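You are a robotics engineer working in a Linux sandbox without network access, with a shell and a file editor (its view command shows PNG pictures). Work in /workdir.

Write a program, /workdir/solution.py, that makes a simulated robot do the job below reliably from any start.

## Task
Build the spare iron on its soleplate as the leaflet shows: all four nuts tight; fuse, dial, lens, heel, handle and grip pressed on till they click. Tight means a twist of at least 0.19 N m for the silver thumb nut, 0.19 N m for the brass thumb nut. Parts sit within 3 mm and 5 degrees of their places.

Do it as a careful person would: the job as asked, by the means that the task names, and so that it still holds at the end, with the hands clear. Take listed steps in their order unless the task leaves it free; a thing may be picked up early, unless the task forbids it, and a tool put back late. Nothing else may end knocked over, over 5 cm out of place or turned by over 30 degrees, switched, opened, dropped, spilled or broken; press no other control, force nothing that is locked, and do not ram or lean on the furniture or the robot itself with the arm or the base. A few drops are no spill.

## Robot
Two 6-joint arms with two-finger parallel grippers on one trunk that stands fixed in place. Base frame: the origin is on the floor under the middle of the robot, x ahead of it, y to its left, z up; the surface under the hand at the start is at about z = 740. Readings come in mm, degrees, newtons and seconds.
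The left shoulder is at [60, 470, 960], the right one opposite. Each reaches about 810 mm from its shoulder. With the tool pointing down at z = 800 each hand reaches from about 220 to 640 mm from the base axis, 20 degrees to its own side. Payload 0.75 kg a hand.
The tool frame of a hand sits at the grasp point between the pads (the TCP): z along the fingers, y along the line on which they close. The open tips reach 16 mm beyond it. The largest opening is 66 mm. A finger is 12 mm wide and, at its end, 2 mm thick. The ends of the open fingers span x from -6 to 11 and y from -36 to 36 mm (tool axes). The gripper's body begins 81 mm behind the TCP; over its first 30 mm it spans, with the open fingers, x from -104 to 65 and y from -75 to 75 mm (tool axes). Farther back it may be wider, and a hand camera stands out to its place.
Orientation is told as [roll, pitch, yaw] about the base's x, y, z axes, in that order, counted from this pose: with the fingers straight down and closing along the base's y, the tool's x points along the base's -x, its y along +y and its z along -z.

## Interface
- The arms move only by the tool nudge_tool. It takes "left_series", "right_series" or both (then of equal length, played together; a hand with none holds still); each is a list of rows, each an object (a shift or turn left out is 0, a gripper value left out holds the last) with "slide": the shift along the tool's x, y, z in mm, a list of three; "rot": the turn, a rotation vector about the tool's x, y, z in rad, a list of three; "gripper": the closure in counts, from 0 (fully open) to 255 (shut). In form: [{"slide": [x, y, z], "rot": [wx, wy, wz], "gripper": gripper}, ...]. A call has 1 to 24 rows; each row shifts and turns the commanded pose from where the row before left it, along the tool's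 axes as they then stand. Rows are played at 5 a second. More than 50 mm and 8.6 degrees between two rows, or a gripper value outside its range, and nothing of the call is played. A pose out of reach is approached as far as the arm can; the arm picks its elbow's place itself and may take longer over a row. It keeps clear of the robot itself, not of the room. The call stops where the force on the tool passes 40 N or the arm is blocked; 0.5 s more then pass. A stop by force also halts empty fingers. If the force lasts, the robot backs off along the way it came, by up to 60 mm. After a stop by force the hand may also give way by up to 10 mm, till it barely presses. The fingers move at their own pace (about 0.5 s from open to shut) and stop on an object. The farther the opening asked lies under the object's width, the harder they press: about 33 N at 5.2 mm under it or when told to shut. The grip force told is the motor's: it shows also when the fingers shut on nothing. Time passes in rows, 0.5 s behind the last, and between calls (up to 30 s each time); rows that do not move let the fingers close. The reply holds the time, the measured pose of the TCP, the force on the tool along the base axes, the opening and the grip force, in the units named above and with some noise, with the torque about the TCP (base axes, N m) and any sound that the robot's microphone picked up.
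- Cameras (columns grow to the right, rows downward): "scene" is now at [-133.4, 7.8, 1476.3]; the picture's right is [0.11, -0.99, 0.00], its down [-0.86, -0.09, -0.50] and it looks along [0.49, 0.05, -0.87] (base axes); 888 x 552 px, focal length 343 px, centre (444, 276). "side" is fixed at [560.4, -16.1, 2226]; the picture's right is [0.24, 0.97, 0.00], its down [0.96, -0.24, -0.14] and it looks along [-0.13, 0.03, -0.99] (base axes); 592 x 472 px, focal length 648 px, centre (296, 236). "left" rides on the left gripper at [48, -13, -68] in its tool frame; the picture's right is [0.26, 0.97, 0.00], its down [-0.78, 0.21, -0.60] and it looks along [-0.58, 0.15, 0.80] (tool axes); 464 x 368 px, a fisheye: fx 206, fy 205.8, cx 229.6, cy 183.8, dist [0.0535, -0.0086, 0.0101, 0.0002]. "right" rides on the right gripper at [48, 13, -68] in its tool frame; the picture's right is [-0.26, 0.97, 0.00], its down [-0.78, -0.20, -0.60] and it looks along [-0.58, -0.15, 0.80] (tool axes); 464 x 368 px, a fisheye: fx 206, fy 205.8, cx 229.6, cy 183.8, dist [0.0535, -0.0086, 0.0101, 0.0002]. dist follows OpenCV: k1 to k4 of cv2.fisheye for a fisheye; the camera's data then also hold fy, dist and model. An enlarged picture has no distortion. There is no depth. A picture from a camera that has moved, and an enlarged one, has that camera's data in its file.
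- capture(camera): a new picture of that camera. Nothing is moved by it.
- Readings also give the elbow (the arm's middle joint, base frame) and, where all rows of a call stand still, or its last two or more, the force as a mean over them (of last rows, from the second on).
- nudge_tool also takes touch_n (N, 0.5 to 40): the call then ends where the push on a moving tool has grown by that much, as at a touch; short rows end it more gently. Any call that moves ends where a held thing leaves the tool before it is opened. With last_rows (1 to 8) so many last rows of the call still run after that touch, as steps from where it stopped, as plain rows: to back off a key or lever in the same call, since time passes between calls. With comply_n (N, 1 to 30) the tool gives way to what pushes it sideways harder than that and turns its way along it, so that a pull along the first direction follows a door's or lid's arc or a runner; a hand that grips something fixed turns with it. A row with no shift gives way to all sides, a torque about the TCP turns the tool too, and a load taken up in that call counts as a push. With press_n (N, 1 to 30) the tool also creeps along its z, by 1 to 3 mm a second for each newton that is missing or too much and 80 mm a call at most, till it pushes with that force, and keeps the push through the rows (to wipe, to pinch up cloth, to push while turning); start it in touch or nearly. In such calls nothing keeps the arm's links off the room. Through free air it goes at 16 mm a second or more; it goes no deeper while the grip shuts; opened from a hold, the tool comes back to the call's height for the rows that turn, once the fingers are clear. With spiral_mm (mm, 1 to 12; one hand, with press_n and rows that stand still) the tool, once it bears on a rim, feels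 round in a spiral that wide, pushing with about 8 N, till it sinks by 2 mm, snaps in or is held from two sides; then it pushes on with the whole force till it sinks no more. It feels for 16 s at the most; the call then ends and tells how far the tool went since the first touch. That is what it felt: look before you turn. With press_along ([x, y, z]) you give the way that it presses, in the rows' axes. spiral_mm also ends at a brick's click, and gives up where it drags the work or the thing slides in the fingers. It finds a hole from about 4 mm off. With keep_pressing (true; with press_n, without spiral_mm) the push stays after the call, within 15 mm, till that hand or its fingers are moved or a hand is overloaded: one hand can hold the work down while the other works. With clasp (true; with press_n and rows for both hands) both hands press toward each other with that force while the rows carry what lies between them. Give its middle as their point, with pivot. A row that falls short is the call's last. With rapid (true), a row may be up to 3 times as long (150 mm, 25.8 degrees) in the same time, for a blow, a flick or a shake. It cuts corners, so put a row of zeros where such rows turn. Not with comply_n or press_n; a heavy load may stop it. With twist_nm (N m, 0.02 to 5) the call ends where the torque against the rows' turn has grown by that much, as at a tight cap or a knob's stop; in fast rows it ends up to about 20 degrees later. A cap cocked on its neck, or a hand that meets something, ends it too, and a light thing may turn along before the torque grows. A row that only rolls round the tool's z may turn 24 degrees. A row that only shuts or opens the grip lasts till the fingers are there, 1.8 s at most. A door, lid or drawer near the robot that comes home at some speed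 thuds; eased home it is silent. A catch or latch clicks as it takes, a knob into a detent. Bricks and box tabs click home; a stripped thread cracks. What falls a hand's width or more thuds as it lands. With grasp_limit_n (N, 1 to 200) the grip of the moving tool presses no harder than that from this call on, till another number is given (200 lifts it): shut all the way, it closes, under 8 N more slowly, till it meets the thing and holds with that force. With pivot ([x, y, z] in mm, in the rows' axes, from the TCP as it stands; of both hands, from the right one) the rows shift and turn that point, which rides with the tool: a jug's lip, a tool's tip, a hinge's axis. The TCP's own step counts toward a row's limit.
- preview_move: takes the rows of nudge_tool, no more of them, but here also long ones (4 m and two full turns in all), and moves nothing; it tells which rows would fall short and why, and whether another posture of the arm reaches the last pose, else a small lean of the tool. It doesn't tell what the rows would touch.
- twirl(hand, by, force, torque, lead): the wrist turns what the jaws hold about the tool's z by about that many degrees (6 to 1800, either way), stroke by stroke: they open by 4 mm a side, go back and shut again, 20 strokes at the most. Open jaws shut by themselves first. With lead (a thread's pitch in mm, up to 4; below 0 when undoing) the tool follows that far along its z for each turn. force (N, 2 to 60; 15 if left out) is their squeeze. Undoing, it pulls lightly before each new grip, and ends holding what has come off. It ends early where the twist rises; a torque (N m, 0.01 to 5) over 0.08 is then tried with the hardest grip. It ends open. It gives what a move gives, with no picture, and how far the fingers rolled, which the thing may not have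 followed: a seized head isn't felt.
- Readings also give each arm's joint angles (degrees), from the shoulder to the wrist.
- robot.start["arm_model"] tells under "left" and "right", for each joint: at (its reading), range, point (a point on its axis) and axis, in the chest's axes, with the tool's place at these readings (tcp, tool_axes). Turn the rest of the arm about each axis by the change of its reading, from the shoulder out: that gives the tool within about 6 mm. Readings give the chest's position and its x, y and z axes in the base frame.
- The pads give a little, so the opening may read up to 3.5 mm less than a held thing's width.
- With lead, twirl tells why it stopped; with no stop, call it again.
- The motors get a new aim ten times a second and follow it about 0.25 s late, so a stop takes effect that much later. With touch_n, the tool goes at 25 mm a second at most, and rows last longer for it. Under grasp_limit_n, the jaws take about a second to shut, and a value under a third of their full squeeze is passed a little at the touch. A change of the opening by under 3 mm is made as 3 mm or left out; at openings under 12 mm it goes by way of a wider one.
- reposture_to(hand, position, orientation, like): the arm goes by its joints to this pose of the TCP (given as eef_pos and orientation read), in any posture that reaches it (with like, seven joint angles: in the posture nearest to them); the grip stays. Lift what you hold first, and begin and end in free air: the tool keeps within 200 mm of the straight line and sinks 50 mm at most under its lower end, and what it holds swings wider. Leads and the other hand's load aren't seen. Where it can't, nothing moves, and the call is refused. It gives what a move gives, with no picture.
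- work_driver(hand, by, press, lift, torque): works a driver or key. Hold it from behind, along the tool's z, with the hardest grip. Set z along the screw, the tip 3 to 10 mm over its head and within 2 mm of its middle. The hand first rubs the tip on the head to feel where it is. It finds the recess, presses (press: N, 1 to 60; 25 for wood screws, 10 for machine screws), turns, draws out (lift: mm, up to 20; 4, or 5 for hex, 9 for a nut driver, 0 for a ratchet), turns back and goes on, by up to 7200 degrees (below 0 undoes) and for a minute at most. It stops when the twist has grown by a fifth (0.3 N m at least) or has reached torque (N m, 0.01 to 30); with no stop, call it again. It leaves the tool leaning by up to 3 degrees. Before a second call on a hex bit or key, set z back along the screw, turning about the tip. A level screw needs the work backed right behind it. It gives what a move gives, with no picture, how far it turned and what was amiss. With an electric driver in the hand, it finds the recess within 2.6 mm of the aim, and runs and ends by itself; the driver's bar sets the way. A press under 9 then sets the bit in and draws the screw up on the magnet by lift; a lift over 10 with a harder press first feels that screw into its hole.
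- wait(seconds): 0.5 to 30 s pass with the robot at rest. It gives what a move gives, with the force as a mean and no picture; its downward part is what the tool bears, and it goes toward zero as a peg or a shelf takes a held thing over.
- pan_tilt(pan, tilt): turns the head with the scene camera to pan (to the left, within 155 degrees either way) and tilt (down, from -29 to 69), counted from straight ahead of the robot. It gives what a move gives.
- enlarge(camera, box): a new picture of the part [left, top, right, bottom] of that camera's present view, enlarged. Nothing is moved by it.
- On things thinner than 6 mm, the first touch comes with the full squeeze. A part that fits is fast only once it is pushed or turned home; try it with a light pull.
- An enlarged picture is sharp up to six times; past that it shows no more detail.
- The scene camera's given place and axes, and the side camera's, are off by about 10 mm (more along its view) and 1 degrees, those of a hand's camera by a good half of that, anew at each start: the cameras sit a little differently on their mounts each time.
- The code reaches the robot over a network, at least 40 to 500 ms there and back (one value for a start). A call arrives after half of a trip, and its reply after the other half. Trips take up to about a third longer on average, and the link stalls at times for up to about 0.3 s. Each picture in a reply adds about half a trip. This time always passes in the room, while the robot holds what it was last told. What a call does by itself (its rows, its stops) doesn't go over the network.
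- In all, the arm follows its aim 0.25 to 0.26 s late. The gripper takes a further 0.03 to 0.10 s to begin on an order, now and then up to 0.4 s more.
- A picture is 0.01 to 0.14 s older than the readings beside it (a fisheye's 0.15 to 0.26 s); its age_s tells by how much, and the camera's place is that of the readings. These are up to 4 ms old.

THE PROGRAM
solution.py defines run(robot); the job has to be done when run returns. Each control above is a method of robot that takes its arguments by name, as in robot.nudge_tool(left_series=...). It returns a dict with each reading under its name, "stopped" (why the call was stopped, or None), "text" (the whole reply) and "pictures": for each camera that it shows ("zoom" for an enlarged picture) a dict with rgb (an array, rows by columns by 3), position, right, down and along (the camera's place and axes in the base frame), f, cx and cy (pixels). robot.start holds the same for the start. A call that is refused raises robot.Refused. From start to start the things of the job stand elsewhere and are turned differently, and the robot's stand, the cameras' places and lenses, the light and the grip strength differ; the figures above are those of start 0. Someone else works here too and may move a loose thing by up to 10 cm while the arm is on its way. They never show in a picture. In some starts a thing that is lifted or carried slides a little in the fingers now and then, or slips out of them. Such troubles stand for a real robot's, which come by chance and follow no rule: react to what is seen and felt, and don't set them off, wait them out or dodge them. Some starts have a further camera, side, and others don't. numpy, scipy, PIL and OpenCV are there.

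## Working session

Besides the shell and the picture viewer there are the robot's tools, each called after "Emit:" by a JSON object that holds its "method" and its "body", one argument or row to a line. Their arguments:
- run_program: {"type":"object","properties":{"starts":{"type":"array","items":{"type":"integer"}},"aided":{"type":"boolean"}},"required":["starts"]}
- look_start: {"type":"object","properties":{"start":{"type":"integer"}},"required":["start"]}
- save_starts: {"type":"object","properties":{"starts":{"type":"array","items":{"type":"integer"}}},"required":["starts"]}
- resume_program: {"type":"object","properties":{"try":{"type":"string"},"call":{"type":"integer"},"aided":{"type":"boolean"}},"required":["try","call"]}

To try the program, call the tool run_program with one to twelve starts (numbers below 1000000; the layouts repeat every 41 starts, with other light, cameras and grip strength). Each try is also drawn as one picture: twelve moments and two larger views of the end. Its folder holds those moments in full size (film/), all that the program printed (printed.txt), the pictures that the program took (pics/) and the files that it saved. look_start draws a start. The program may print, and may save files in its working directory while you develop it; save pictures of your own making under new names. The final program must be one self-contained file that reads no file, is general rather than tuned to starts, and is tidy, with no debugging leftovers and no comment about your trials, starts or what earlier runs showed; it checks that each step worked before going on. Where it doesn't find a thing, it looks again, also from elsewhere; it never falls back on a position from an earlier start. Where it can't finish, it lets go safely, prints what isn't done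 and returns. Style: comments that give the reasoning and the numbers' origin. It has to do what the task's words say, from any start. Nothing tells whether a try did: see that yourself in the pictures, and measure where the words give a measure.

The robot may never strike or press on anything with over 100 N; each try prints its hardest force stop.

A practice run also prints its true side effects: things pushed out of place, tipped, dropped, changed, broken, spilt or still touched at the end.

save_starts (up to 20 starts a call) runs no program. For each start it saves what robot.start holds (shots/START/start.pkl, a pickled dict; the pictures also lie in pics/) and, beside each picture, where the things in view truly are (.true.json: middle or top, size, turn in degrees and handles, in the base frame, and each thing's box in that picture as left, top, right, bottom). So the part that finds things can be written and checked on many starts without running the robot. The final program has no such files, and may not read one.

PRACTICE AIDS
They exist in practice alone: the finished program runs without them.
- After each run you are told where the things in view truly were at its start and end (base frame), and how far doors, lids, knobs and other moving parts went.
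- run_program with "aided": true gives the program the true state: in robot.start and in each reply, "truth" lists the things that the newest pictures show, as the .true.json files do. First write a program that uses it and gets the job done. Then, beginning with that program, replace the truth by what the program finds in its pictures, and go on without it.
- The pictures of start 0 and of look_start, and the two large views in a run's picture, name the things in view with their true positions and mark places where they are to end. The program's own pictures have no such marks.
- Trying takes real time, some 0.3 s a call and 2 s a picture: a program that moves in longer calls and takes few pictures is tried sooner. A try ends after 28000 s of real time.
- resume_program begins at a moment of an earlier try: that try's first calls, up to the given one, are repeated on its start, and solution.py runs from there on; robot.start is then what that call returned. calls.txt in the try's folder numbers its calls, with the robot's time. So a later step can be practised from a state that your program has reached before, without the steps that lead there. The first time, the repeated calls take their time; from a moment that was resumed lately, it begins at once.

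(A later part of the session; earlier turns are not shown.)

```bash
cd /workdir && cat src/50_room.py src/55_grasps.py
```

```text
# ---------------------------------------------------------------------------------------------------------------------
# Keeping clear of things
# ---------------------------------------------------------------------------------------------------------------------

def near_and_far(shape):
    """A finger's points: close-set near its tip, sparse behind."""
    near, far = shape.cloud(2.0), shape.cloud(7.0)
    return near[near[:, 2] > -10], far[far[:, 2] <= -10]


FINGER_POINTS = [near_and_far(shape) for shape in FINGERS]
# The rail, the camera, the housing opposite it, the motor and the wrist, from the task's figures and from pictures.
BODY_POINTS = np.vstack([shape.cloud(14.0) for shape in (
    box(-19, 19, -75, 75, -99, -72), box(35, 66, -28, 28, -92, -58), box(-104, -45, -23, 23, -135, -83),
    box(-45, 35, -30, 30, -140, -95), box(-38, 38, -35, 35, -235, -140))])


class Room:
    """A map of how high things stand on the table, in cells of 1 mm."""
    LOW, SIZE = np.array([-720, -330]), np.array([1440, 820])

    def __init__(self, items, ground=None):
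        if ground is None:
            self.heights = np.full(self.SIZE, -1, np.float32)  # no place to put things, beyond the table's edges
            (left, right), (front, back) = self.cells(np.reshape(TABLE, (2, 2)).T)
            self.heights[left:right, front:back] = 0
        else:
            self.heights = ground.heights.copy()
        for shape, T in items:
            points = apply(T, shape.cloud(1.5 if shape.radius < 150 else 4.0))
            cells = np.array(self.cells(points))
            low, high = cells.min(1), cells.max(1) + 1
            layer = np.full(high - low + 8, -1, np.float32)
            np.maximum.at(layer, tuple(cells - low[:, None] + 4), points[:, 2])
            layer = cv2.morphologyEx(layer, cv2.MORPH_CLOSE, np.ones((3, 3) if shape.radius < 150 else (7, 7), np.uint8))
            area = self.heights[low[0]:high[0], low[1]:high[1]]
            np.maximum(area, layer[4:-4, 4:-4], out=area)
        self.grown, self.shrunk = {}, {}

    def cells(self, points):
        return tuple(np.clip(np.rint(points[..., k] - self.LOW[k]).astype(np.intp), 0, self.SIZE[k] - 1) for k in (0, 1))

    def top(self, points, margin):
        """The greatest height within so many mm of each point."""
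        if margin not in self.grown:
            form = cv2.MORPH_ELLIPSE if margin < 7 else cv2.MORPH_RECT
            self.grown[margin] = cv2.dilate(self.heights, cv2.getStructuringElement(form, (2 * margin + 1,) * 2))
        return self.grown[margin][self.cells(points)]

    def bottom(self, points, margin):
        """The least height within so many mm of each point."""
        if margin not in self.shrunk:
            self.shrunk[margin] = cv2.erode(self.heights, np.ones((2 * margin + 1,) * 2, np.uint8))
        return self.shrunk[margin][self.cells(points)]

    def is_flat(self, points, margin):
        return self.top(points, margin).max() - self.bottom(points, margin).min() < 0.5

    def gap(self, poses, points, margin):
        """For each pose, how far the lowest of the points stays above whatever is within the margin of it."""
        W = np.swapaxes(poses[..., :3, :3].astype(np.float32) @ points.T.astype(np.float32), -1, -2) + poses[..., None, :3, 3]
        return (W[..., 2] - self.top(W, margin)).min(-1)

    def hand_gap(self, poses, width, margin=2):
        """The same for the hand. Parts behind the fingertips are less well known and get more room."""
        gaps = [self.gap(poses, BODY_POINTS, max(margin, 8)) - 5]
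        for (near, far), way in zip(FINGER_POINTS, (1, -1)):
            out = np.array([0, way * width / 2, 0])
            gaps += [self.gap(poses, near + out, margin), self.gap(poses, far + out, max(margin, 3)) - 2]
        return np.min(gaps, 0)


def raised(arm, q, level):
    """The joint angles with the fingertips lifted to a level by the shoulder, an arc that is always within reach."""
    q = q.copy()
    for _ in range(3):
        rise = max(level - apply(arm.tool(q), TIP)[2], 0) / max(wrist_radius(q), 250)
        q[[1, 4]] += -rise, rise * math.cos(q[3])
        q = np.clip(q, *JOINT_RANGE.T)
    return q


def way_to(arm, goal, room, load, opening):
    """Joint angles on the way to a goal, as low as is safe. load holds a carried thing's points (tool's axes)."""
    best = (-np.inf,)
    for level in (0, 80, 110, 140, 180, 230, 290):
        waypoints = [arm.q, raised(arm, arm.q, level), raised(arm, goal, level), goal]
        poses = arm.tool(arm.timed(waypoints, 60))
        gaps = room.hand_gap(poses, opening, 8)
        if load is not None:
            gaps = np.minimum(gaps, room.gap(poses, load, 8))
        # Near its ends the way may come as close to things as the ends themselves do.
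        tips = poses[:, :3, 3]
        wanted = np.minimum.reduce([gaps[end] + 0.4 * np.linalg.norm(tips - tips[end], axis=1) for end in (0, -1)]).clip(max=25)
        spare = (gaps - wanted).min()
        if spare > best[0] + 1:
            best = spare, waypoints
        if spare > -1:
            break
    return best[1]


def travel(arm, goal, room, load=None, opening=None, speed=230):
    """Goes by the joints to the goal's angles."""
    stopped = arm.follow(arm.timed(way_to(arm, goal, room, load, arm.width if opening is None else opening), speed), opening)
    if stopped and "force" in stopped:
        raise Trouble(f"the arm was stopped on its way ({stopped})")
    if stopped or arm.adrift or abs(arm.q - goal).max() > rad(1.8):
        arm.regain_command()
        if arm.follow(arm.timed(way_to(arm, goal, room, load, arm.width), speed / 3)):
            raise Trouble("the arm does not get to where it is sent")


def stances(arm, point, distance, leans=(0, 15, 30, 42), above=rad(12)):
    """Tool poses from which the camera sees a point at a distance, just past the fingertips, and their joint angles."""
    sight = apply(arm.mount @ rot_x(above), (0, 0, distance))
    poses = np.array([pointing((0, 0, 0), rad(heading), rad(lean), rad(roll)) for lean in leans
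                      for heading in range(0, 360, 15) for roll in ((0, 90, 180, 270) if lean else (0,))])
    poses[:, :3, 3] = point - poses[:, :3, :3] @ sight
    q = arm.joints(poses)
    within = joint_room(q) > 0
    return poses[within], q[within]


# ---------------------------------------------------------------------------------------------------------------------
# How parts are held, and by which arm. The jig lies at the limit of the arms' reach, so the hands have to lean, and
# a part that no single hold takes from where it lies to where it belongs is set down and taken anew on the way.
# ---------------------------------------------------------------------------------------------------------------------

HOVER = 45.0  # how far above a part the hand looks at it
PLAY, LEAST_PLAY = 8.0, 4.0  # how much wider than a part the fingers pass it: as a rule, and where room is short


class Grasp:
    """A tool pose in a part's axes, the part's width there, a cost, and how much higher it may be taken if need be.
    The fingers come straight down, but where one has to get under the part they slide the last so many mm lengthwise."""

    def __init__(self, T, width, cost, slack, slide=0.0):
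        self.T, self.width, self.cost, self.slack, self.slide = T, width, cost, slack, slide


def pinches(at, width, floor, heading=0, cost=0.0, slack=3.0, depth=4.0, leans=(0, 10, 20, 27, 34, 41, 48, 55), slide=0.0):
    """Grasps about a point that lean either way along a heading (degrees) and close across it. The fingertips go past
    the point by depth, or till their lower corner (5 mm from their middle) is at the floor."""
    grasps = []
    for lean in sorted({way * rad(lean) for lean in leans for way in (1, -1)}):
        past = min(depth, (at[2] - floor - 5 * abs(math.sin(lean))) / max(math.cos(lean), 0.1))
        grasps += [Grasp(pointing(at, rad(heading), lean, roll) @ shift(0, 0, past), width, cost, slack, slide)
                   for roll in (0, math.pi)]
    return grasps


def plate_pinches(floor, slack):
    """A plate's sides are parallel behind its middle (x = -10), and taper ahead of it."""
    return [grasp for x, width, cost in ((-12, 55.8, 0), (-28, 56.5, 0.3), (-45, 56.4, 1.2), (3, 54, 0.8))
            for grasp in pinches((x, 0, 3), width, floor, cost=cost, slack=slack, depth=7)]


def wall_pinches():
    """The skirt is too wide for the hand, and is taken by its wall: at either side, or at the rear. Its long sides do
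    not show how far along them the fingers are, so the camera has to be on the side of the nearer end."""
    sides = [grasp for x, y, slope, end, cost in ((-35, 48.9, -1.5, -1, 0.1), (-50, 49.1, 0.5, -1, 0), (-75, 48, 4, -1, 0.8),
                                                  (10, 44.3, -12, 1, 0.3), (28, 39.7, -17, 1, 0.2))
             for way in (1, -1) for grasp in pinches((x, way * y, 17), 5.2, 9, way * slope, cost, depth=8)
             if grasp.T[0, 0] * end > 0]
    for grasp in sides:
        grasp.cost += 3 * max(-grasp.T[2, 0], 0) ** 2  # from underneath, the camera only grazes the wall
    return sides + pinches((-98.2, 0, 17), 5.2, 9, 90, 1.5, depth=8)


class Kind:
    """A kind of part.

    Its twins are the turns that leave it the same, its doubles those that leave its outline much the same, and its
    rests are the ways it can lie. A small part has a body (its sizes along x, y and z, the last negative if it can't be
    taken by its ends) by which it can be held however it lies.
    """

    def __init__(self, name, grasps, turns=1, either_end=False, rests=(), body=None, doubles=(), heavy=False):
        self.name, self.shape, self.grasps, self.round, self.heavy = name, SHAPES[name], grasps, turns > 2, heavy
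        self.spots = SPOTS.get(name, ())
        self.doubles = [turn(np.radians(double), self.shape.middle) for double in doubles]
        ends = [np.eye(4)] + [turn((0, math.pi, 0), self.shape.middle)] * either_end
        self.twins = np.array([rot_z(2 * math.pi * k / turns) @ end for k in range(turns) for end in ends])
        self.rests = [shift(0, 0, -apply(R, self.shape.points)[:, 2].min()) @ R for R in (np.eye(4), *rests)]
        self.leeway = []  # turns out of a rest from which it falls back into that rest
        for rest, axis in itertools.product(self.rests[1:] if body else (), range(3)):
            if abs(rest[2, axis]) < 0.1 and body[axis] > 0:
                heading = math.degrees(math.atan2(rest[1, axis], rest[0, axis])) + 90
                self.take_lying(rest, (0, 0, abs(body[2]) / 2), body[axis], heading)

    def take_lying(self, rest, at, width, heading, cost=1.0):
        """Adds grasps about a point of the part for when it lies in one of its rests."""
        self.grasps += [Grasp(inv(rest) @ grasp.T, width, cost, 2.0)
                        for grasp in pinches(apply(rest, at), width, 1.5, heading, depth=2)]


def on_side(axis, degrees=90):
    return turn(rad(degrees) * np.eye(3)[axis])


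KINDS = {kind.name: kind for kind in (
    # The thin plates lie on rails, which lets the fingertips reach below them.
    Kind("element", plate_pinches(-2.5, 3.4)),
    Kind("insulator", plate_pinches(-2.5, 3.4)),
    # Where its sides are out of reach, the pressure plate is taken by the rim of its pocket, 5.6 mm high.
    Kind("pressure plate", plate_pinches(1.0, 3.0) + pinches((-10, 0, 11), 33, 8.6, 90, 3.5, 0.7)
         + pinches((-10, 0, 11), 38.6, 8.6, 0, 3.5, 0.7), heavy=True),
    Kind("silver nut", pinches((0, 0, 5.5), 24.7, 1.5), 24, True, [on_side(1)], (24.7, 24.7, 11)),
    # Only 6 mm lie between the terminal block's place and the plates, so across its width it is best held high up.
    Kind("terminal block", pinches((0, 0, 7), 48, 2, cost=0.2) + pinches((0, 0, 10), 18, 7.5, 90, 0.6, 1.5), 2,
         rests=[on_side(1), on_side(0)], body=(18, 48, -14)),
    # The thermostat's lowest 5.6 mm go into its pocket.
    Kind("thermostat", pinches((0, 0, 11.5), 31.8, 7, slack=2.0) + pinches((0, 0, 11.5), 25.6, 7, 90, slack=2.0), 2,
         rests=[on_side(1), on_side(0)], body=(25.6, 31.8, -15.8)),
    Kind("spacer", pinches((0, 0, 8.5), 16, 3, depth=2.5), 24, True, [on_side(1)], (16, 16, 17)),
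    Kind("fuse", pinches((0, 0, 7), 23.7, 2, depth=2) + pinches((0, 0, 7), 13.7, 2, 90, depth=2), 2,
         rests=[on_side(1), on_side(0), on_side(1, 180)], body=(13.7, 23.7, 13.8),
         doubles=[(0, angle, 0) for angle in (0, 90, 180, 270)]),
    Kind("skirt", wall_pinches()),
    Kind("hood", [grasp for x, width, cost in ((-22, 56, 0), (-45, 57, 0.6), (-5, 55.5, 0.4))
                  for grasp in pinches((x, 0, 22), width, 15, cost=cost, depth=6)]),
    Kind("brass nut", pinches((0, 0, 5.5), 24.7, 1.5), 24, True, [on_side(1)], (24.7, 24.7, 11)),
    # The heel is taken by its lug, by the top of its plate, or by the plate's edges.
    Kind("heel", pinches((-1, 0, 5), 36, 1.2) + pinches((-23.3, 0, 40), 6.6, 25, 90, 1.0, depth=7, slide=25)
         + pinches((-23.3, 0, 32), 53, -20, 0, 9, depth=9, leans=range(72, 140, 8)),
         rests=[on_side(1, 56.9), on_side(1, -90)]),
    Kind("lens", pinches((0, 0, 5.5), 14, 1.2, slack=2.0, depth=1.5), 24, rests=[on_side(1), on_side(1, 180)],
         body=(14, 14, 13), doubles=[(0, 0, 0), (0, 180, 0)]),
    Kind("dial", [grasp for heading in range(0, 180, 15) for grasp in pinches((0, 0, 6), 39.4, 1.5, heading)],
         doubles=[(0, 0, angle) for angle in range(0, 360, 4)]),
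    Kind("handle", [grasp for x, width, cost in ((-12, 33.2, 0), (-27, 33.2, 0.3)) for grasp in pinches(
        (x, 0, 46.4), width, 38, cost=cost, depth=7)]),
    Kind("grip", [grasp for x, width, cost in ((-23, 33.4, 0), (-45, 34, 0.8), (0, 33, 0.8)) for grasp in pinches(
        (x, 0, 4), width, -1.0, cost=cost, slack=2.0, depth=6)]))}
# Between its faces, the terminal block can be taken only beside its pins.
for end in (-17, 17):
    KINDS["terminal block"].take_lying(KINDS["terminal block"].rests[1], (0, end, 7), 14, 90, 2.5)
# The heel can't stand. Set down on its lower edge, it leans over onto its lug, 57 degrees from upright.
del KINDS["heel"].rests[0]
KINDS["heel"].leeway = [turn((0, -rad(angle), 0), np.array([-20, 0, -47.5])) for angle in (15, 30, 45)]


def strain(arm, poses, above, reserve=2.5):
    """A cost for holding the tool at poses, and a height above them: for leaning, and for joints near their limits.
    Plans keep some degrees in reserve, for the part that does not sit in the hand just as planned."""
    room = np.minimum(joint_room(arm.joints(poses)), joint_room(arm.joints(shift(0, 0, above) @ poses)))
    lean = np.arccos(np.clip(-poses[..., 2, 2], -1, 1))
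    cost = 0.6 * (lean / rad(45)) ** 2 + 1.5 * np.maximum(1 - room / rad(15), 0) ** 2
    return np.where((room > rad(reserve - 1)) & (lean < rad(64 - reserve)), cost, np.inf)


def overload(arm, poses):
    """A cost for the torque on the shoulder with the pressure plate in the hand. By the links' weights it goes with
    this sum of the wrist's and the tool's reach, and near 1300 mm the shoulder can hold the arm but no longer raise it."""
    q = arm.joints(poses)
    return (np.maximum(1.15 * wrist_radius(q) + np.linalg.norm(forward(q)[..., :2, 3], axis=-1) - 1170, 0) / 60) ** 2


def needed_rise(room, poses, width, allowed):
    """How much higher than the poses the hand has to stay, with its fingers opened round a part of that width, and a
    cost for that. Rather than rise by more than is allowed, the hand makes do with the least of room."""
    roomy = np.maximum(0.5 - room.hand_gap(poses, min(width + PLAY, OPEN)), 0)
    if np.all(roomy <= allowed):
        return roomy, 0.15 * roomy
    snug = np.maximum(0.5 - room.hand_gap(poses, width + LEAST_PLAY, 1), allowed)
    return np.minimum(roomy, snug), np.where(roomy > allowed, 2 + 0.15 * snug, 0.15 * roomy)


def skew_between(A, B):
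    """The degrees between two poses."""
    return math.degrees(np.linalg.norm(vector_of(inv(A) @ B)))


def berth(grasp, skew):
    """The room that a part takes up between fingers that are so many degrees askew to it."""
    return grasp.width + 0.45 * skew


class Station:
    """A pose at which a part is taken or left, with the cost of doing so for each arm, grasp and twin. The pose may be
    askew to that in which the part lies: the fingers turn it as they shut, or it topples when they open."""

    def __init__(self, kind, T, arms, above, lying=None):
        self.kind, self.T, self.skew = kind, T, 0 if lying is None else skew_between(T, lying)
        self.poses = (T @ kind.twins)[None] @ np.array([grasp.T for grasp in kind.grasps])[:, None]
        self.costs = np.full((len(arms), *self.poses.shape[:2]), np.inf)
        # The fingers must point down and, unless one slides under the part, close along a fairly level line.
        sliding = np.array([[grasp.slide > 0] for grasp in kind.grasps])
        fair = (-self.poses[..., 2, 2] > 0.45) & (sliding | (abs(self.poses[..., 2, 1]) < 0.6))
        for costs, arm in zip(self.costs, arms):
            costs[fair] = strain(arm, self.poses[fair], above) + 0.08 * self.skew
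            if kind.heavy:
                costs[fair] += overload(arm, self.poses[fair])

    def check(self, room, drop=None, lying=None):
        """Rules out what collides. A part may be taken higher by its grasp's slack, and let go of higher by drop."""
        itself = Room([(self.kind.shape, self.T if lying is None else lying)])
        for index, grasp in enumerate(self.kind.grasps):
            tried = np.isfinite(self.costs[:, index]).any(0)
            if tried.any():
                poses, allowed = self.poses[index, tried], grasp.slack if drop is None else drop
                width = berth(grasp, 0 if lying is None else self.skew)
                rises, costs = needed_rise(room, poses, width, allowed)
                good = (rises <= allowed) & (itself.hand_gap(poses @ shift(0, 0, -grasp.slide), min(width + PLAY, OPEN), 0) > -3)
                self.costs[:, index, tried] += np.where(good & (width < OPEN - LEAST_PLAY), costs, np.inf)
        return self

    def avoid(self, tried):
        """Makes the grasps dearer that are much like one of the poses tried."""
        for T in tried:
            near = np.linalg.norm(self.poses[..., :3, :] @ (*TIP, 1) - apply(T, TIP), axis=-1) < 9
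            self.costs += near * (abs(self.poses[..., :3, 1] @ T[:3, 1]) > 0.9) * (0.5 + (self.poses[..., :3, 2] @ T[:3, 2] > 0.97))
        return self


# Places to set a part down, in zones: before the jig, where both arms reach, and on either board.
ZONES = ([[(x + dx, y) for y in (-165, -190, -135) for dx in (0, -20, 20)] for x in (0, -60, 60, -110, 110)]
         + [[(way * x, y) for x in xs for y in (-110, -60, -10, -140, 40)] for way in (1, -1) for xs in ((230, 270), (340, 390, 520))])


def resting_places(kind, room):
    """Poses on free, flat ground: for each rest, heading and zone the first that is."""
    for rest in kind.rests:
        spread = kind.round and abs(rest[2, 2]) > 0.99
        for heading in np.radians([0] if spread else range(0, 360 // (2 if len(kind.twins) == 2 and rest[2, 2] > 0.99 else 1), 20)):
            lying = rot_z(heading) @ rest
            footprint = apply(lying, kind.shape.cloud(6.0)) - apply(lying, kind.shape.middle)
            for zone in ZONES:
                for x, y in zone:
                    points = footprint + (x, y, 0)
                    level = room.top(points, 12).max()
                    if level < 9 and room.bottom(points, 12).min() > level - 0.5:
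                        yield shift(*((x, y) - apply(lying, kind.shape.middle)[:2]), level) @ lying
                        break


def releases(kind, T):
    """The poses in which a part can be let go of so as to lie at T."""
    def lowest(S):
        return apply(S, kind.shape.points)[:, 2].min()

    return [T] + [T @ leeway for leeway in kind.leeway if lowest(T @ leeway) > lowest(T) - 0.5]


class Route:
    """The first leg of a part's way: the arm, its grasp, the turn that the shutting fingers give the part, the tool's
    pose in the part's axes after that, and the resting place that the part is taken to, unless that is its home."""

    def __init__(self, cost, arm, grasp, part, starts, target):
        start = min(starts, key=lambda station: station.costs[arm, grasp].min())
        self.cost, self.arm, self.grasp, self.target = cost, arm, part.kind.grasps[grasp], target
        self.skew, self.width = inv(part.T) @ start.T, berth(self.grasp, start.skew)
        self.hold = part.kind.twins[start.costs[arm, grasp].argmin()] @ self.grasp.T


def plan(part, arms, room, tried, goal=None):
    """The cheapest way for a part to a goal (a station), over up to three stops, or just up. None if there is none.
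    It keeps away from tool poses that were tried before."""
    kind, stop_cost = part.kind, 3.0  # every regrasp takes time and can fail
    holding = np.array([grasp.cost for grasp in kind.grasps])
    last = np.zeros((len(arms), len(holding))) if goal is None else goal.costs.min(2)
    starts, stops, checked = [], None, set()

    def least(stations):
        return np.min([station.costs.min(2) for station in stations], 0)

    def best(onward):
        return np.unravel_index((first + onward).argmin(), first.shape)

    for skews in ((0,), (15, -15, 30, -30)) if np.isfinite(last).any() else ():
        starts += [Station(kind, turn(rad(skew) * UP, part.middle()) @ part.T, arms, HOVER, part.T).check(room, lying=part.T)
                   .avoid(tried) for skew in skews]
        first = least(starts) + holding
        if (first + last).min() < first.min() + last.min() + stop_cost:
            return Route((first + last).min(), *best(last), part, starts, None)
        if stops is None:
            stops = [[Station(kind, T, arms, HOVER, rest) for T in releases(kind, rest)] for rest in resting_places(kind, room)]
            takes, leaves = (np.reshape([least(stop[:count]) for stop in stops], (-1, *last.shape)) for count in (1, None))
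        while True:
            # onward[arm, grasp] is the cost of the rest of the way while holding the part so; via is the next stop.
            onward, via, holds = last, np.full(last.shape, -1), None
            for _ in range(3 if stops else 0):
                taking = (takes + holding + onward).reshape(len(stops), -1)
                holds, through = taking.argmin(1), leaves + taking.min(1)[:, None, None] + stop_cost
                via, onward = np.where(through.min(0) < onward, through.argmin(0), via), np.minimum(onward, through.min(0))
            if not np.isfinite((first + onward).min()):
                break
            hold, way = best(onward), []
            while via[hold] >= 0 and len(way) < 4:
                way.append(via[hold])
                hold = np.unravel_index(holds[way[-1]], last.shape)
            if checked.issuperset(way):
                return Route((first + onward).min(), *best(onward), part, starts, stops[way[0]][0].T if way else None)
            # Collisions take long to check, so only stops that would be used are checked.
            for k in set(way) - checked:
                leaves[k], takes[k] = least([station.check(room) for station in stops[k]]), least(stops[k][:1])
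                checked.add(k)
    return None
```

```bash
cd /workdir && cat src/20_models.py src/25_parts.py; cat dev/ed.py dev/plans.py dev/e15.py dev/note.py dev/common.py
```

```text
# ---------------------------------------------------------------------------------------------------------------------
# The bench, the parts and the hand. Sizes were measured by fitting these shapes to enlarged pictures.
# ---------------------------------------------------------------------------------------------------------------------

# A paint is its chroma (see chroma()), how far that may stray, and its darkest and brightest grey level.
BLACK = (0.0, 0.0, 0.15, 0, 75)
STEEL = (0.0, 0.0, 0.07, 25, 255)
WOOD = (0.18, -0.28, 0.07, 35, 255)
SLATE = (-0.085, 0.125, 0.05, 20, 170)
GRAPHITE = (-0.03, 0.06, 0.07, 0, 130)
CHARCOAL = (-0.01, 0.08, 0.12, 0, 90)
WHITE = (0.0, 0.0, 0.13, 35, 255)
SILVER = (-0.01, 0.02, 0.13, 30, 255)
CREAM = (0.055, -0.135, 0.1, 35, 255)
BROWN = (0.45, -0.4, 0.13, 20, 255)
BRASS = (0.33, -0.72, 0.2, 25, 255)
ORANGE = (0.9, -0.55, 0.25, 25, 255)
RED = (1.5, -0.05, 0.35, 15, 255)
BLUE = (-0.3, 0.85, 0.3, 10, 255)
TEAL = (-1.05, 0.03, 0.35, 10, 255)

# The bench's axes: the origin lies on the table under the jig's middle, x points to the iron's nose, z up.
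TABLE_Z = 740.0
BOARD_TOP, SOLE_TOP = 8.0, 25.8
STUDS = (-50.0, 30.0)
STUD_TOP = 84.2
STUD = [(3.9, SOLE_TOP), (3.9, 48.8), (2.85, 50.3), (2.85, 82.7), (1.75, STUD_TOP)]
PIN = [(2.35, SOLE_TOP), (2.35, 33.2), (1.35, 35.2)]
# The boards' and the jig's edges are rounded, and seem to lie 0.4 mm inside them.
JIG = (prism(rectangle(-128.5, 126.8, -79.55, 79.55), 0.7, 13.5).painted(SLATE)
       + prism(hull(-112.9, 120.8, (59.3, 64.3, 59.15, 39.55, 1.3)), 13.5, 19.1).painted(GRAPHITE))
SOLE = (prism(hull(-99.9, 98.1, (47.3, 51.25, 47.25, 31.7, 1.3)), 19.1, 19.8)
        + prism(hull(-94.3, 88.5, (41.8, 45.55, 41.85, 27.75, 0.7)), 19.8, SOLE_TOP)
        + lathe(STUD, STUDS[0], 0, 12) + lathe(STUD, STUDS[1], 0, 12)
        + lathe(PIN, -82, -18, 8) + lathe(PIN, -82, 18, 8)).painted(STEEL)
BOARDS = (box(-455.4, -156.1, -184.9, 144.8, 0.7, 7.65).painted(WOOD), box(154.3, 453.6, -184.9, 144.8, 0.7, 7.65).painted(WOOD))
STAND = JIG + SOLE
BENCH = STAND + BOARDS[0] + BOARDS[1]
# What stands on the boards: rails for the grip and the plates, and the heel's post; pegs for the spacers and the heel.
RAILS = [box(x - 4, x + 4, y - half, y + half, 8, 16) for x in (-390.7, -325.3)
         for y, half in ((-155.5, 16), (-78.5, 23.5), (9, 23.5), (96, 23.5))]
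RACKS = sum(RAILS[1:], RAILS[0]).painted(WOOD), box(403.5, 429.5, 72, 107, 8, 56.2).painted(WOOD)
HEEL_POST = np.array([419.2, 89.4, 56.2])
PEGS = peg(2.7, 8, 16, -250.5, -35) + peg(2.7, 8, 16, -190.5, -35), peg(3.5, 56.2, 63, *HEEL_POST[:2])
TABLE = (-600, 600, -232, 313)
# Behind the table's free part stand trays of cloths, and between them an A3 leaflet leans back by 30 degrees.
TRAYS = box(-700, 700, 313, 345, 0, 70) + box(-700, 700, 345, 480, 0, 150)
LEAFLET = (box(-210, 210, 0, 297, -3, 0) + mark(rectangle(-202, 202, 9, 262), 0)).moved(shift(0, 0, 2) @ rot_x(rad(60))).painted(WHITE)

TIP = np.array([3.5, 0.0, 16.0])  # the middle of the fingertips' edges, in the tool's axes
OPEN = 66.0


def finger(way):
    """The finger on one side of the shut hand: a tapered blade, the roll on the camera's side and the slide's block."""
    def span(inner, outer):
        return sorted((way * inner, way * outer))

    blade = loft(*(ring(rectangle(-1.7 - 0.355 * back, 8.4 + 0.19 * back, *span(0.1 * back, thick)), TIP[2] - back)
                   for back, thick in ((71.7, 25), (51, 22.7), (26, 12), (0, 1.1))), crease=60)
    roll = prism(circle(9.6, 16.8, 50.1, 16), *span(6.3, 25)).moved(rot_x(rad(-90)))
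    return (blade + roll + prism(rectangle(-18.7, 18.7, *span(6.8, 25)), -76, -55.7)).painted(BLACK)


FINGERS = finger(1), finger(-1)


def fingers(width):
    return FINGERS[0].moved(shift(0, width / 2, 0)) + FINGERS[1].moved(shift(0, -width / 2, 0))


def boat(rear, tip, half_width):
    return hull(rear, tip, np.array([0.922, 1, 0.921, 0.615, 0.02]) * half_width)


def plate(thickness):
    holes = (STUDS[0], 0), (STUDS[1], 0)
    return (prism(hull(-67, 69.8, (27.9, 28.3, 27.2, 20.3, 1.2)), 0, thickness)
            + rims(4.6, thickness, *holes) + rims(4.6, 0, *holes, facing=-1))


def bored(radius, height, bore):
    return lathe([(radius, 0), (radius, height)]) + rims(bore, height, (0, 0)) + rims(bore, 0, (0, 0), facing=-1)


def arch(x, half_width, height):
    """A section of the grip: half of a superellipse."""
    a = np.linspace(0, math.pi, 13)
    return np.column_stack([x + 0 * a, half_width * np.sign(np.cos(a)) * abs(np.cos(a)) ** 0.7, height * abs(np.sin(a)) ** 0.7])


# The outline that the handle's bar and the grip share, as x, half width and the grip's height.
BAR = np.array([(-103.1, 12, 10.2), (-99.2, 17.1, 12), (-60, 17.5, 12), (-40, 16.3, 12), (-22.7, 15.4, 12), (10, 16.4, 12),
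                (34.8, 16.4, 12), (43.4, 12.1, 10.1), (49, 4, 5.7)])
POCKET = rectangle(-26.5, 6.5, -19.3, 19.3), rectangle(-23.5, 3.5, -16.6, 16.6)
RIDGE = hull(-99.7, 82.9, (25, 26, 25.8, 24.1, 17.2, 0.5))
LEG = [(18.7, 0), (18.2, 13), (16.2, 20), (14.5, 28), (15.5, 42.6)]
SCREWS = rims(2.8, 9.4, (-7, -9), (-7, 0), (-7, 9)).moved(rot_y(rad(90)))
SHAPES = {
    "element": plate(4).painted(BROWN),
    "insulator": plate(4).painted(WHITE),
    "pressure plate": (plate(8) + loft(ring(POCKET[0], 8), ring(POCKET[0], 13.6), ring(POCKET[1], 13.6),
                                       ring(POCKET[1], 8), tube=True)).painted(CHARCOAL),
    "silver nut": bored(12.35, 11, 4.3).painted(SILVER),
    "terminal block": ((box(-9, 9, -24, 24, 0, 14) + rims(3, 14, (0, -18), (0, 18))
                        + rims(3, 0, (0, -18), (0, 18), facing=-1)).painted(WHITE)
                       + (peg(2, 14, 19.7, 0, -6, 0.8) + peg(2, 14, 19.7, 0, 6, 0.8)
                          + SCREWS + SCREWS.moved(rot_z(math.pi))).painted(BRASS)),
    "thermostat": (box(-12.8, 12.8, -15.9, 15.9, 0, 15.8).painted(BLUE) + prism(circle(5.4, n=12), 15.8, 18).painted(SILVER)
                   + peg(3, 18, 41).painted(BRASS)),
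    "spacer": bored(8, 17, 3.5).painted(WHITE),
    "fuse": (box(-6.85, 6.85, -11.85, 11.85, 0.1, 13.9) + rims(2.5, 0, (0, -6), (0, 6), facing=-1)).painted(RED),
    "skirt": loft(ring(boat(-101.5, 100, 52.2), 0), ring(boat(-101.1, 100.3, 51.7), 12.5), ring(boat(-99.7, 95.9, 50.45), 25),
                  ring(boat(-95.7, 89.1, 46.45), 25), ring(boat(-95.4, 89.8, 46.6), 0), tube=True).painted(TEAL),
    "hood": (loft(ring(boat(-100.7, 95.7, 50), 0), ring(boat(-100, 90.4, 45.2), 8), ring(boat(-99.8, 87, 37), 12.4),
                  ring(boat(-99.6, 82.8, 26), 13.2), crease=50) + prism(RIDGE, 13.2, 29)
             + rims(3.55, 29, (STUDS[0], 0), (STUDS[1], 0)) + rims(4.65, 29, (-10, 0))
             + peg(4, 29, 38, -85.1) + peg(2.5, 29, 35.5, 62.3)).painted(CREAM),
    "brass nut": bored(12.35, 11, 3.3).painted(BRASS),
    "heel": (prism(mirrored([(-47.5, 45.1), (-35.2, 46.7), (15.5, 27.3), (43.3, 20.8), (49.6, 14.7)]), 20, 26.6)
             .moved(rot_y(rad(-90))) + box(-20, 11, -18, 18, 0, 9) + rims(4.5, 9, (0, 0))
             + rims(4.5, 0, (0, 0), facing=-1)).painted(TEAL),
    "lens": (lathe([(7, 0), (7, 8), (5.6, 11.9), (3.2, 13)], n=20, crease=50) + rims(3, 0, (0, 0), facing=-1)).painted(ORANGE),
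    "dial": (lathe([(19.7, 0), (19.7, 12)], n=32) + rims(2, 12, (10.8, 0)) + rims(3.4, 0, (0, 0), facing=-1)
             + rims(1.1, 12, (0, -10.8), (-9.4, 0), (-12.2, 0), (-2.9, 10.8), (0, 10.8), (2.9, 10.8))).painted(CREAM),
    "handle": (prism(mirrored(BAR[:, :2]), 42.6, 50.2) + lathe(LEG, STUDS[0], 0, 16, crease=50) + lathe(LEG, STUDS[1], 0, 16, crease=50)
               + peg(2.9, 50.2, 55.4, -66.1) + peg(2.9, 50.2, 55.4, 18.9)).painted(CREAM),
    "grip": loft(*(arch(*section) for section in BAR), crease=50).painted(TEAL),
}
# Holes and dots (a pose whose z faces out, and a radius) by which to tell poses whose outlines are alike.
SPOTS = {"fuse": [(shift(0, y, 0) @ rot_x(math.pi), 2.5) for y in (-6, 6)],
         "lens": [(rot_x(math.pi), 3)],
         "dial": [(shift(x, y, 12), 1.1) for x, y in ((0, -10.8), (-9.4, 0), (-12.2, 0), (-2.9, 10.8), (0, 10.8), (2.9, 10.8))]}
def sub(f,a,b,n=1):
    f='/workdir/src/'+f if not f.startswith('/') else f
    s=open(f).read(); assert s.count(a)>=1,(f,a); assert n==0 or s.count(a)==1,(f,'many',a); open(f,'w').write(s.replace(a,b))
def cut(f,a,b,new):
    f='/workdir/src/'+f if not f.startswith('/') else f
    s=open(f).read(); i=s.index(a); j=s.index(b,i) if b else len(s); open(f,'w').write(s[:i]+new+s[j:])
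A,R,G,V,T,J,M,P='40_arm.py','50_room.py','55_grasps.py','60_survey.py','70_task.py','80_job.py','20_models.py','25_parts.py'
E,I,P,S,B,T,SP,F,SK,H,BR,HE,L,D,HA,G='element','insulator','pressure plate','silver nut','terminal block','thermostat','spacer','fuse','skirt','hood','brass nut','heel','lens','dial','handle','grip'
LIMIT=2700
PLANS={}
import fcntl,traceback,resource,contextlib
@contextlib.contextmanager
def slot(n=3):
    f=open('/tmp/slot%d.lock'%(os.getpid()%n),'w'); fcntl.flock(f,fcntl.LOCK_EX)
    try: yield
    finally: f.close()
_find=Search.find
def find_locked(s,kinds):
    with slot(): return _find(s,kinds)
Search.find=find_locked
class Late(Exception): pass
_play=Arm.play; PLAY_LOG=open('play.txt','w') if START>=0 else None
def play_logged(s,aims,opening=None,**k):
    try: return _play(s,aims,opening,**k)
    finally:
        PLAY_LOG.write(' '.join(['%d %d %d'%(s.robot.n,s.way,len(aims))]+['%.5f'%x for x in (*aims[-1],*s.q,*s.moving,s.load,*s.reply[s.side+'_force'],*s.reply[s.side+'_torque'],s.width)])+'\n'); PLAY_LOG.flush()
Arm.play=play_logged
def run(robot):
    robot=Spy(robot); job=Job(robot); NOTE['job']=job
    plan_=PLANS.get(START,PLANS.get(None)); t0=time.process_time(); res=[]
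    _do=job.do; count={}
    def do(step):
        if not count:
            for f in plan_ or ():
                if callable(f): f(job)
        count[step.name]=count.get(step.name,0)+1
        if plan_ is not None and count[step.name]>plan_.count(step.name): return
        c0=job.arms[0].reply['clock']; c0=max(a.reply['clock'] for a in job.arms); note('STEP',step)
        try: _do(step); ok='ok'
        except Trouble as e:
            ok='FAIL'; note('FAILED',step,e)
            if plan_ is None: raise
            job.recover(step,e)
        finally: res.append('%s:%s%.0f'%(step.name[:5],'' if step.done else 'FAIL',max(a.reply['clock'] for a in job.arms)-c0))
    job.do=do
    _note=Spy.note
    def tick(r):
        _note(robot,r)
        if r.get('clock',0)>LIMIT and not NOTE.get('late'): NOTE['late']=1; raise Late()
    robot.note=tick
    for stage in (job.build,job.finish):
        try: stage()
        except (Trouble,robot.Refused,Late) as e: print('Stopped',repr(e)[:150]); note('STOP','',repr(e))
        except Exception as e: print('CRASH',repr(e)[:150]); note('CRASH','',traceback.format_exc())
    print(' '.join(res),'cpu %.0f mem %d'%(time.process_time()-t0,resource.getrusage(0).ru_maxrss/1024))
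NOTE={'n':0,'job':None,'f':open('notes.txt','w') if 'start' in os.getcwd() else None}
def overlay(view,items,screens):
    k=200/np.percentile(view.rgb.max(2),97); img=np.clip(view.rgb*max(k,1),0,255).astype(np.uint8)
    for sh,T in items:
        E=Edges(view,sh,T,screens,500)
        for q in np.round(E.p).astype(int): img[q[1],q[0]]=(255,0,255)
    return img
def note(tag,who,*a):
    job=NOTE['job']; arm=job.active
    head='#%d t%.0f %s %s %s'%(job.robot.n,arm.reply['clock'] if arm else 0,arm.side[0] if arm else '-',tag,getattr(who,'name',who))
    if a and isinstance(a[0],Fit):
        f,views=a[0],a[1]; shape=a[2] if len(a)>2 else who.shape; NOTE['n']+=1
        txt='[%d] sup %.2f n%d step %s %s'%(NOTE['n'],f.support,f.count,f.step[:3].round(1),np.degrees(f.step[3:]).round(1))
        img=overlay(views[0],[(shape,f.T)],[arm.blinds()] if arm else [])
        cv2.putText(img,'%d %s'%(NOTE['n'],tag),(4,14),0,.5,(255,0,0),1)
        os.makedirs('fits',exist_ok=True); cv2.imwrite('fits/%03d.jpg'%NOTE['n'],img[...,::-1],[1,92])
    else: txt=' '.join(('%.1f'%x if isinstance(x,(float,np.floating)) else str(np.round(x,1)) if isinstance(x,np.ndarray) else str(x)) for x in a)
    NOTE['f'].write(head+' '+txt+'\n'); NOTE['f'].flush()
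import os,pickle,time
np.set_printoptions(suppress=True,precision=2,linewidth=200)
START=int(os.getcwd().split('start')[-1]) if 'start' in os.getcwd() else -1
LOG=[]
def keep(tag,v,**k):
    ok,buf=cv2.imencode('.png',v.rgb)
    LOG.append(dict(tag=tag,png=buf,T=v.T.copy(),f=v.f,centre=v.centre,dist=v.dist,gains=v.gains,q=getattr(v,'q',None),**k))
def save():
    pickle.dump(LOG,open('log.pkl','wb'))
class Spy:
    def __init__(s,robot):
        s.r=robot; s.start=robot.start; s.Refused=robot.Refused; s.f=open('spy.txt','w'); s.n=0; s.truth={}; s.note(robot.start)
    def note(s,r):
        t=r.get('truth')
        if t:
            for x in (t if isinstance(t,list) else t.get('things',[])): s.truth[(x['name'],tuple(x['centre']))]=x
    def __getattr__(s,name):
        def call(**k):
            r=getattr(s.r,name)(**k); s.n+=1; s.note(r)
            s.f.write('#%d %s %s\n'%(s.n,name,{a:(len(b) if a.endswith('series') else b) for a,b in k.items()}))
            if name not in('capture','enlarge'): s.f.write('   '+' | '.join(l for l in r['text'].splitlines() if not l.startswith(('chest','head pan')) and not any(w in l for w in('_elbow','_orientation','_eef_pos')))[:900]+'\n')
            s.f.flush(); return r
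        return call
```

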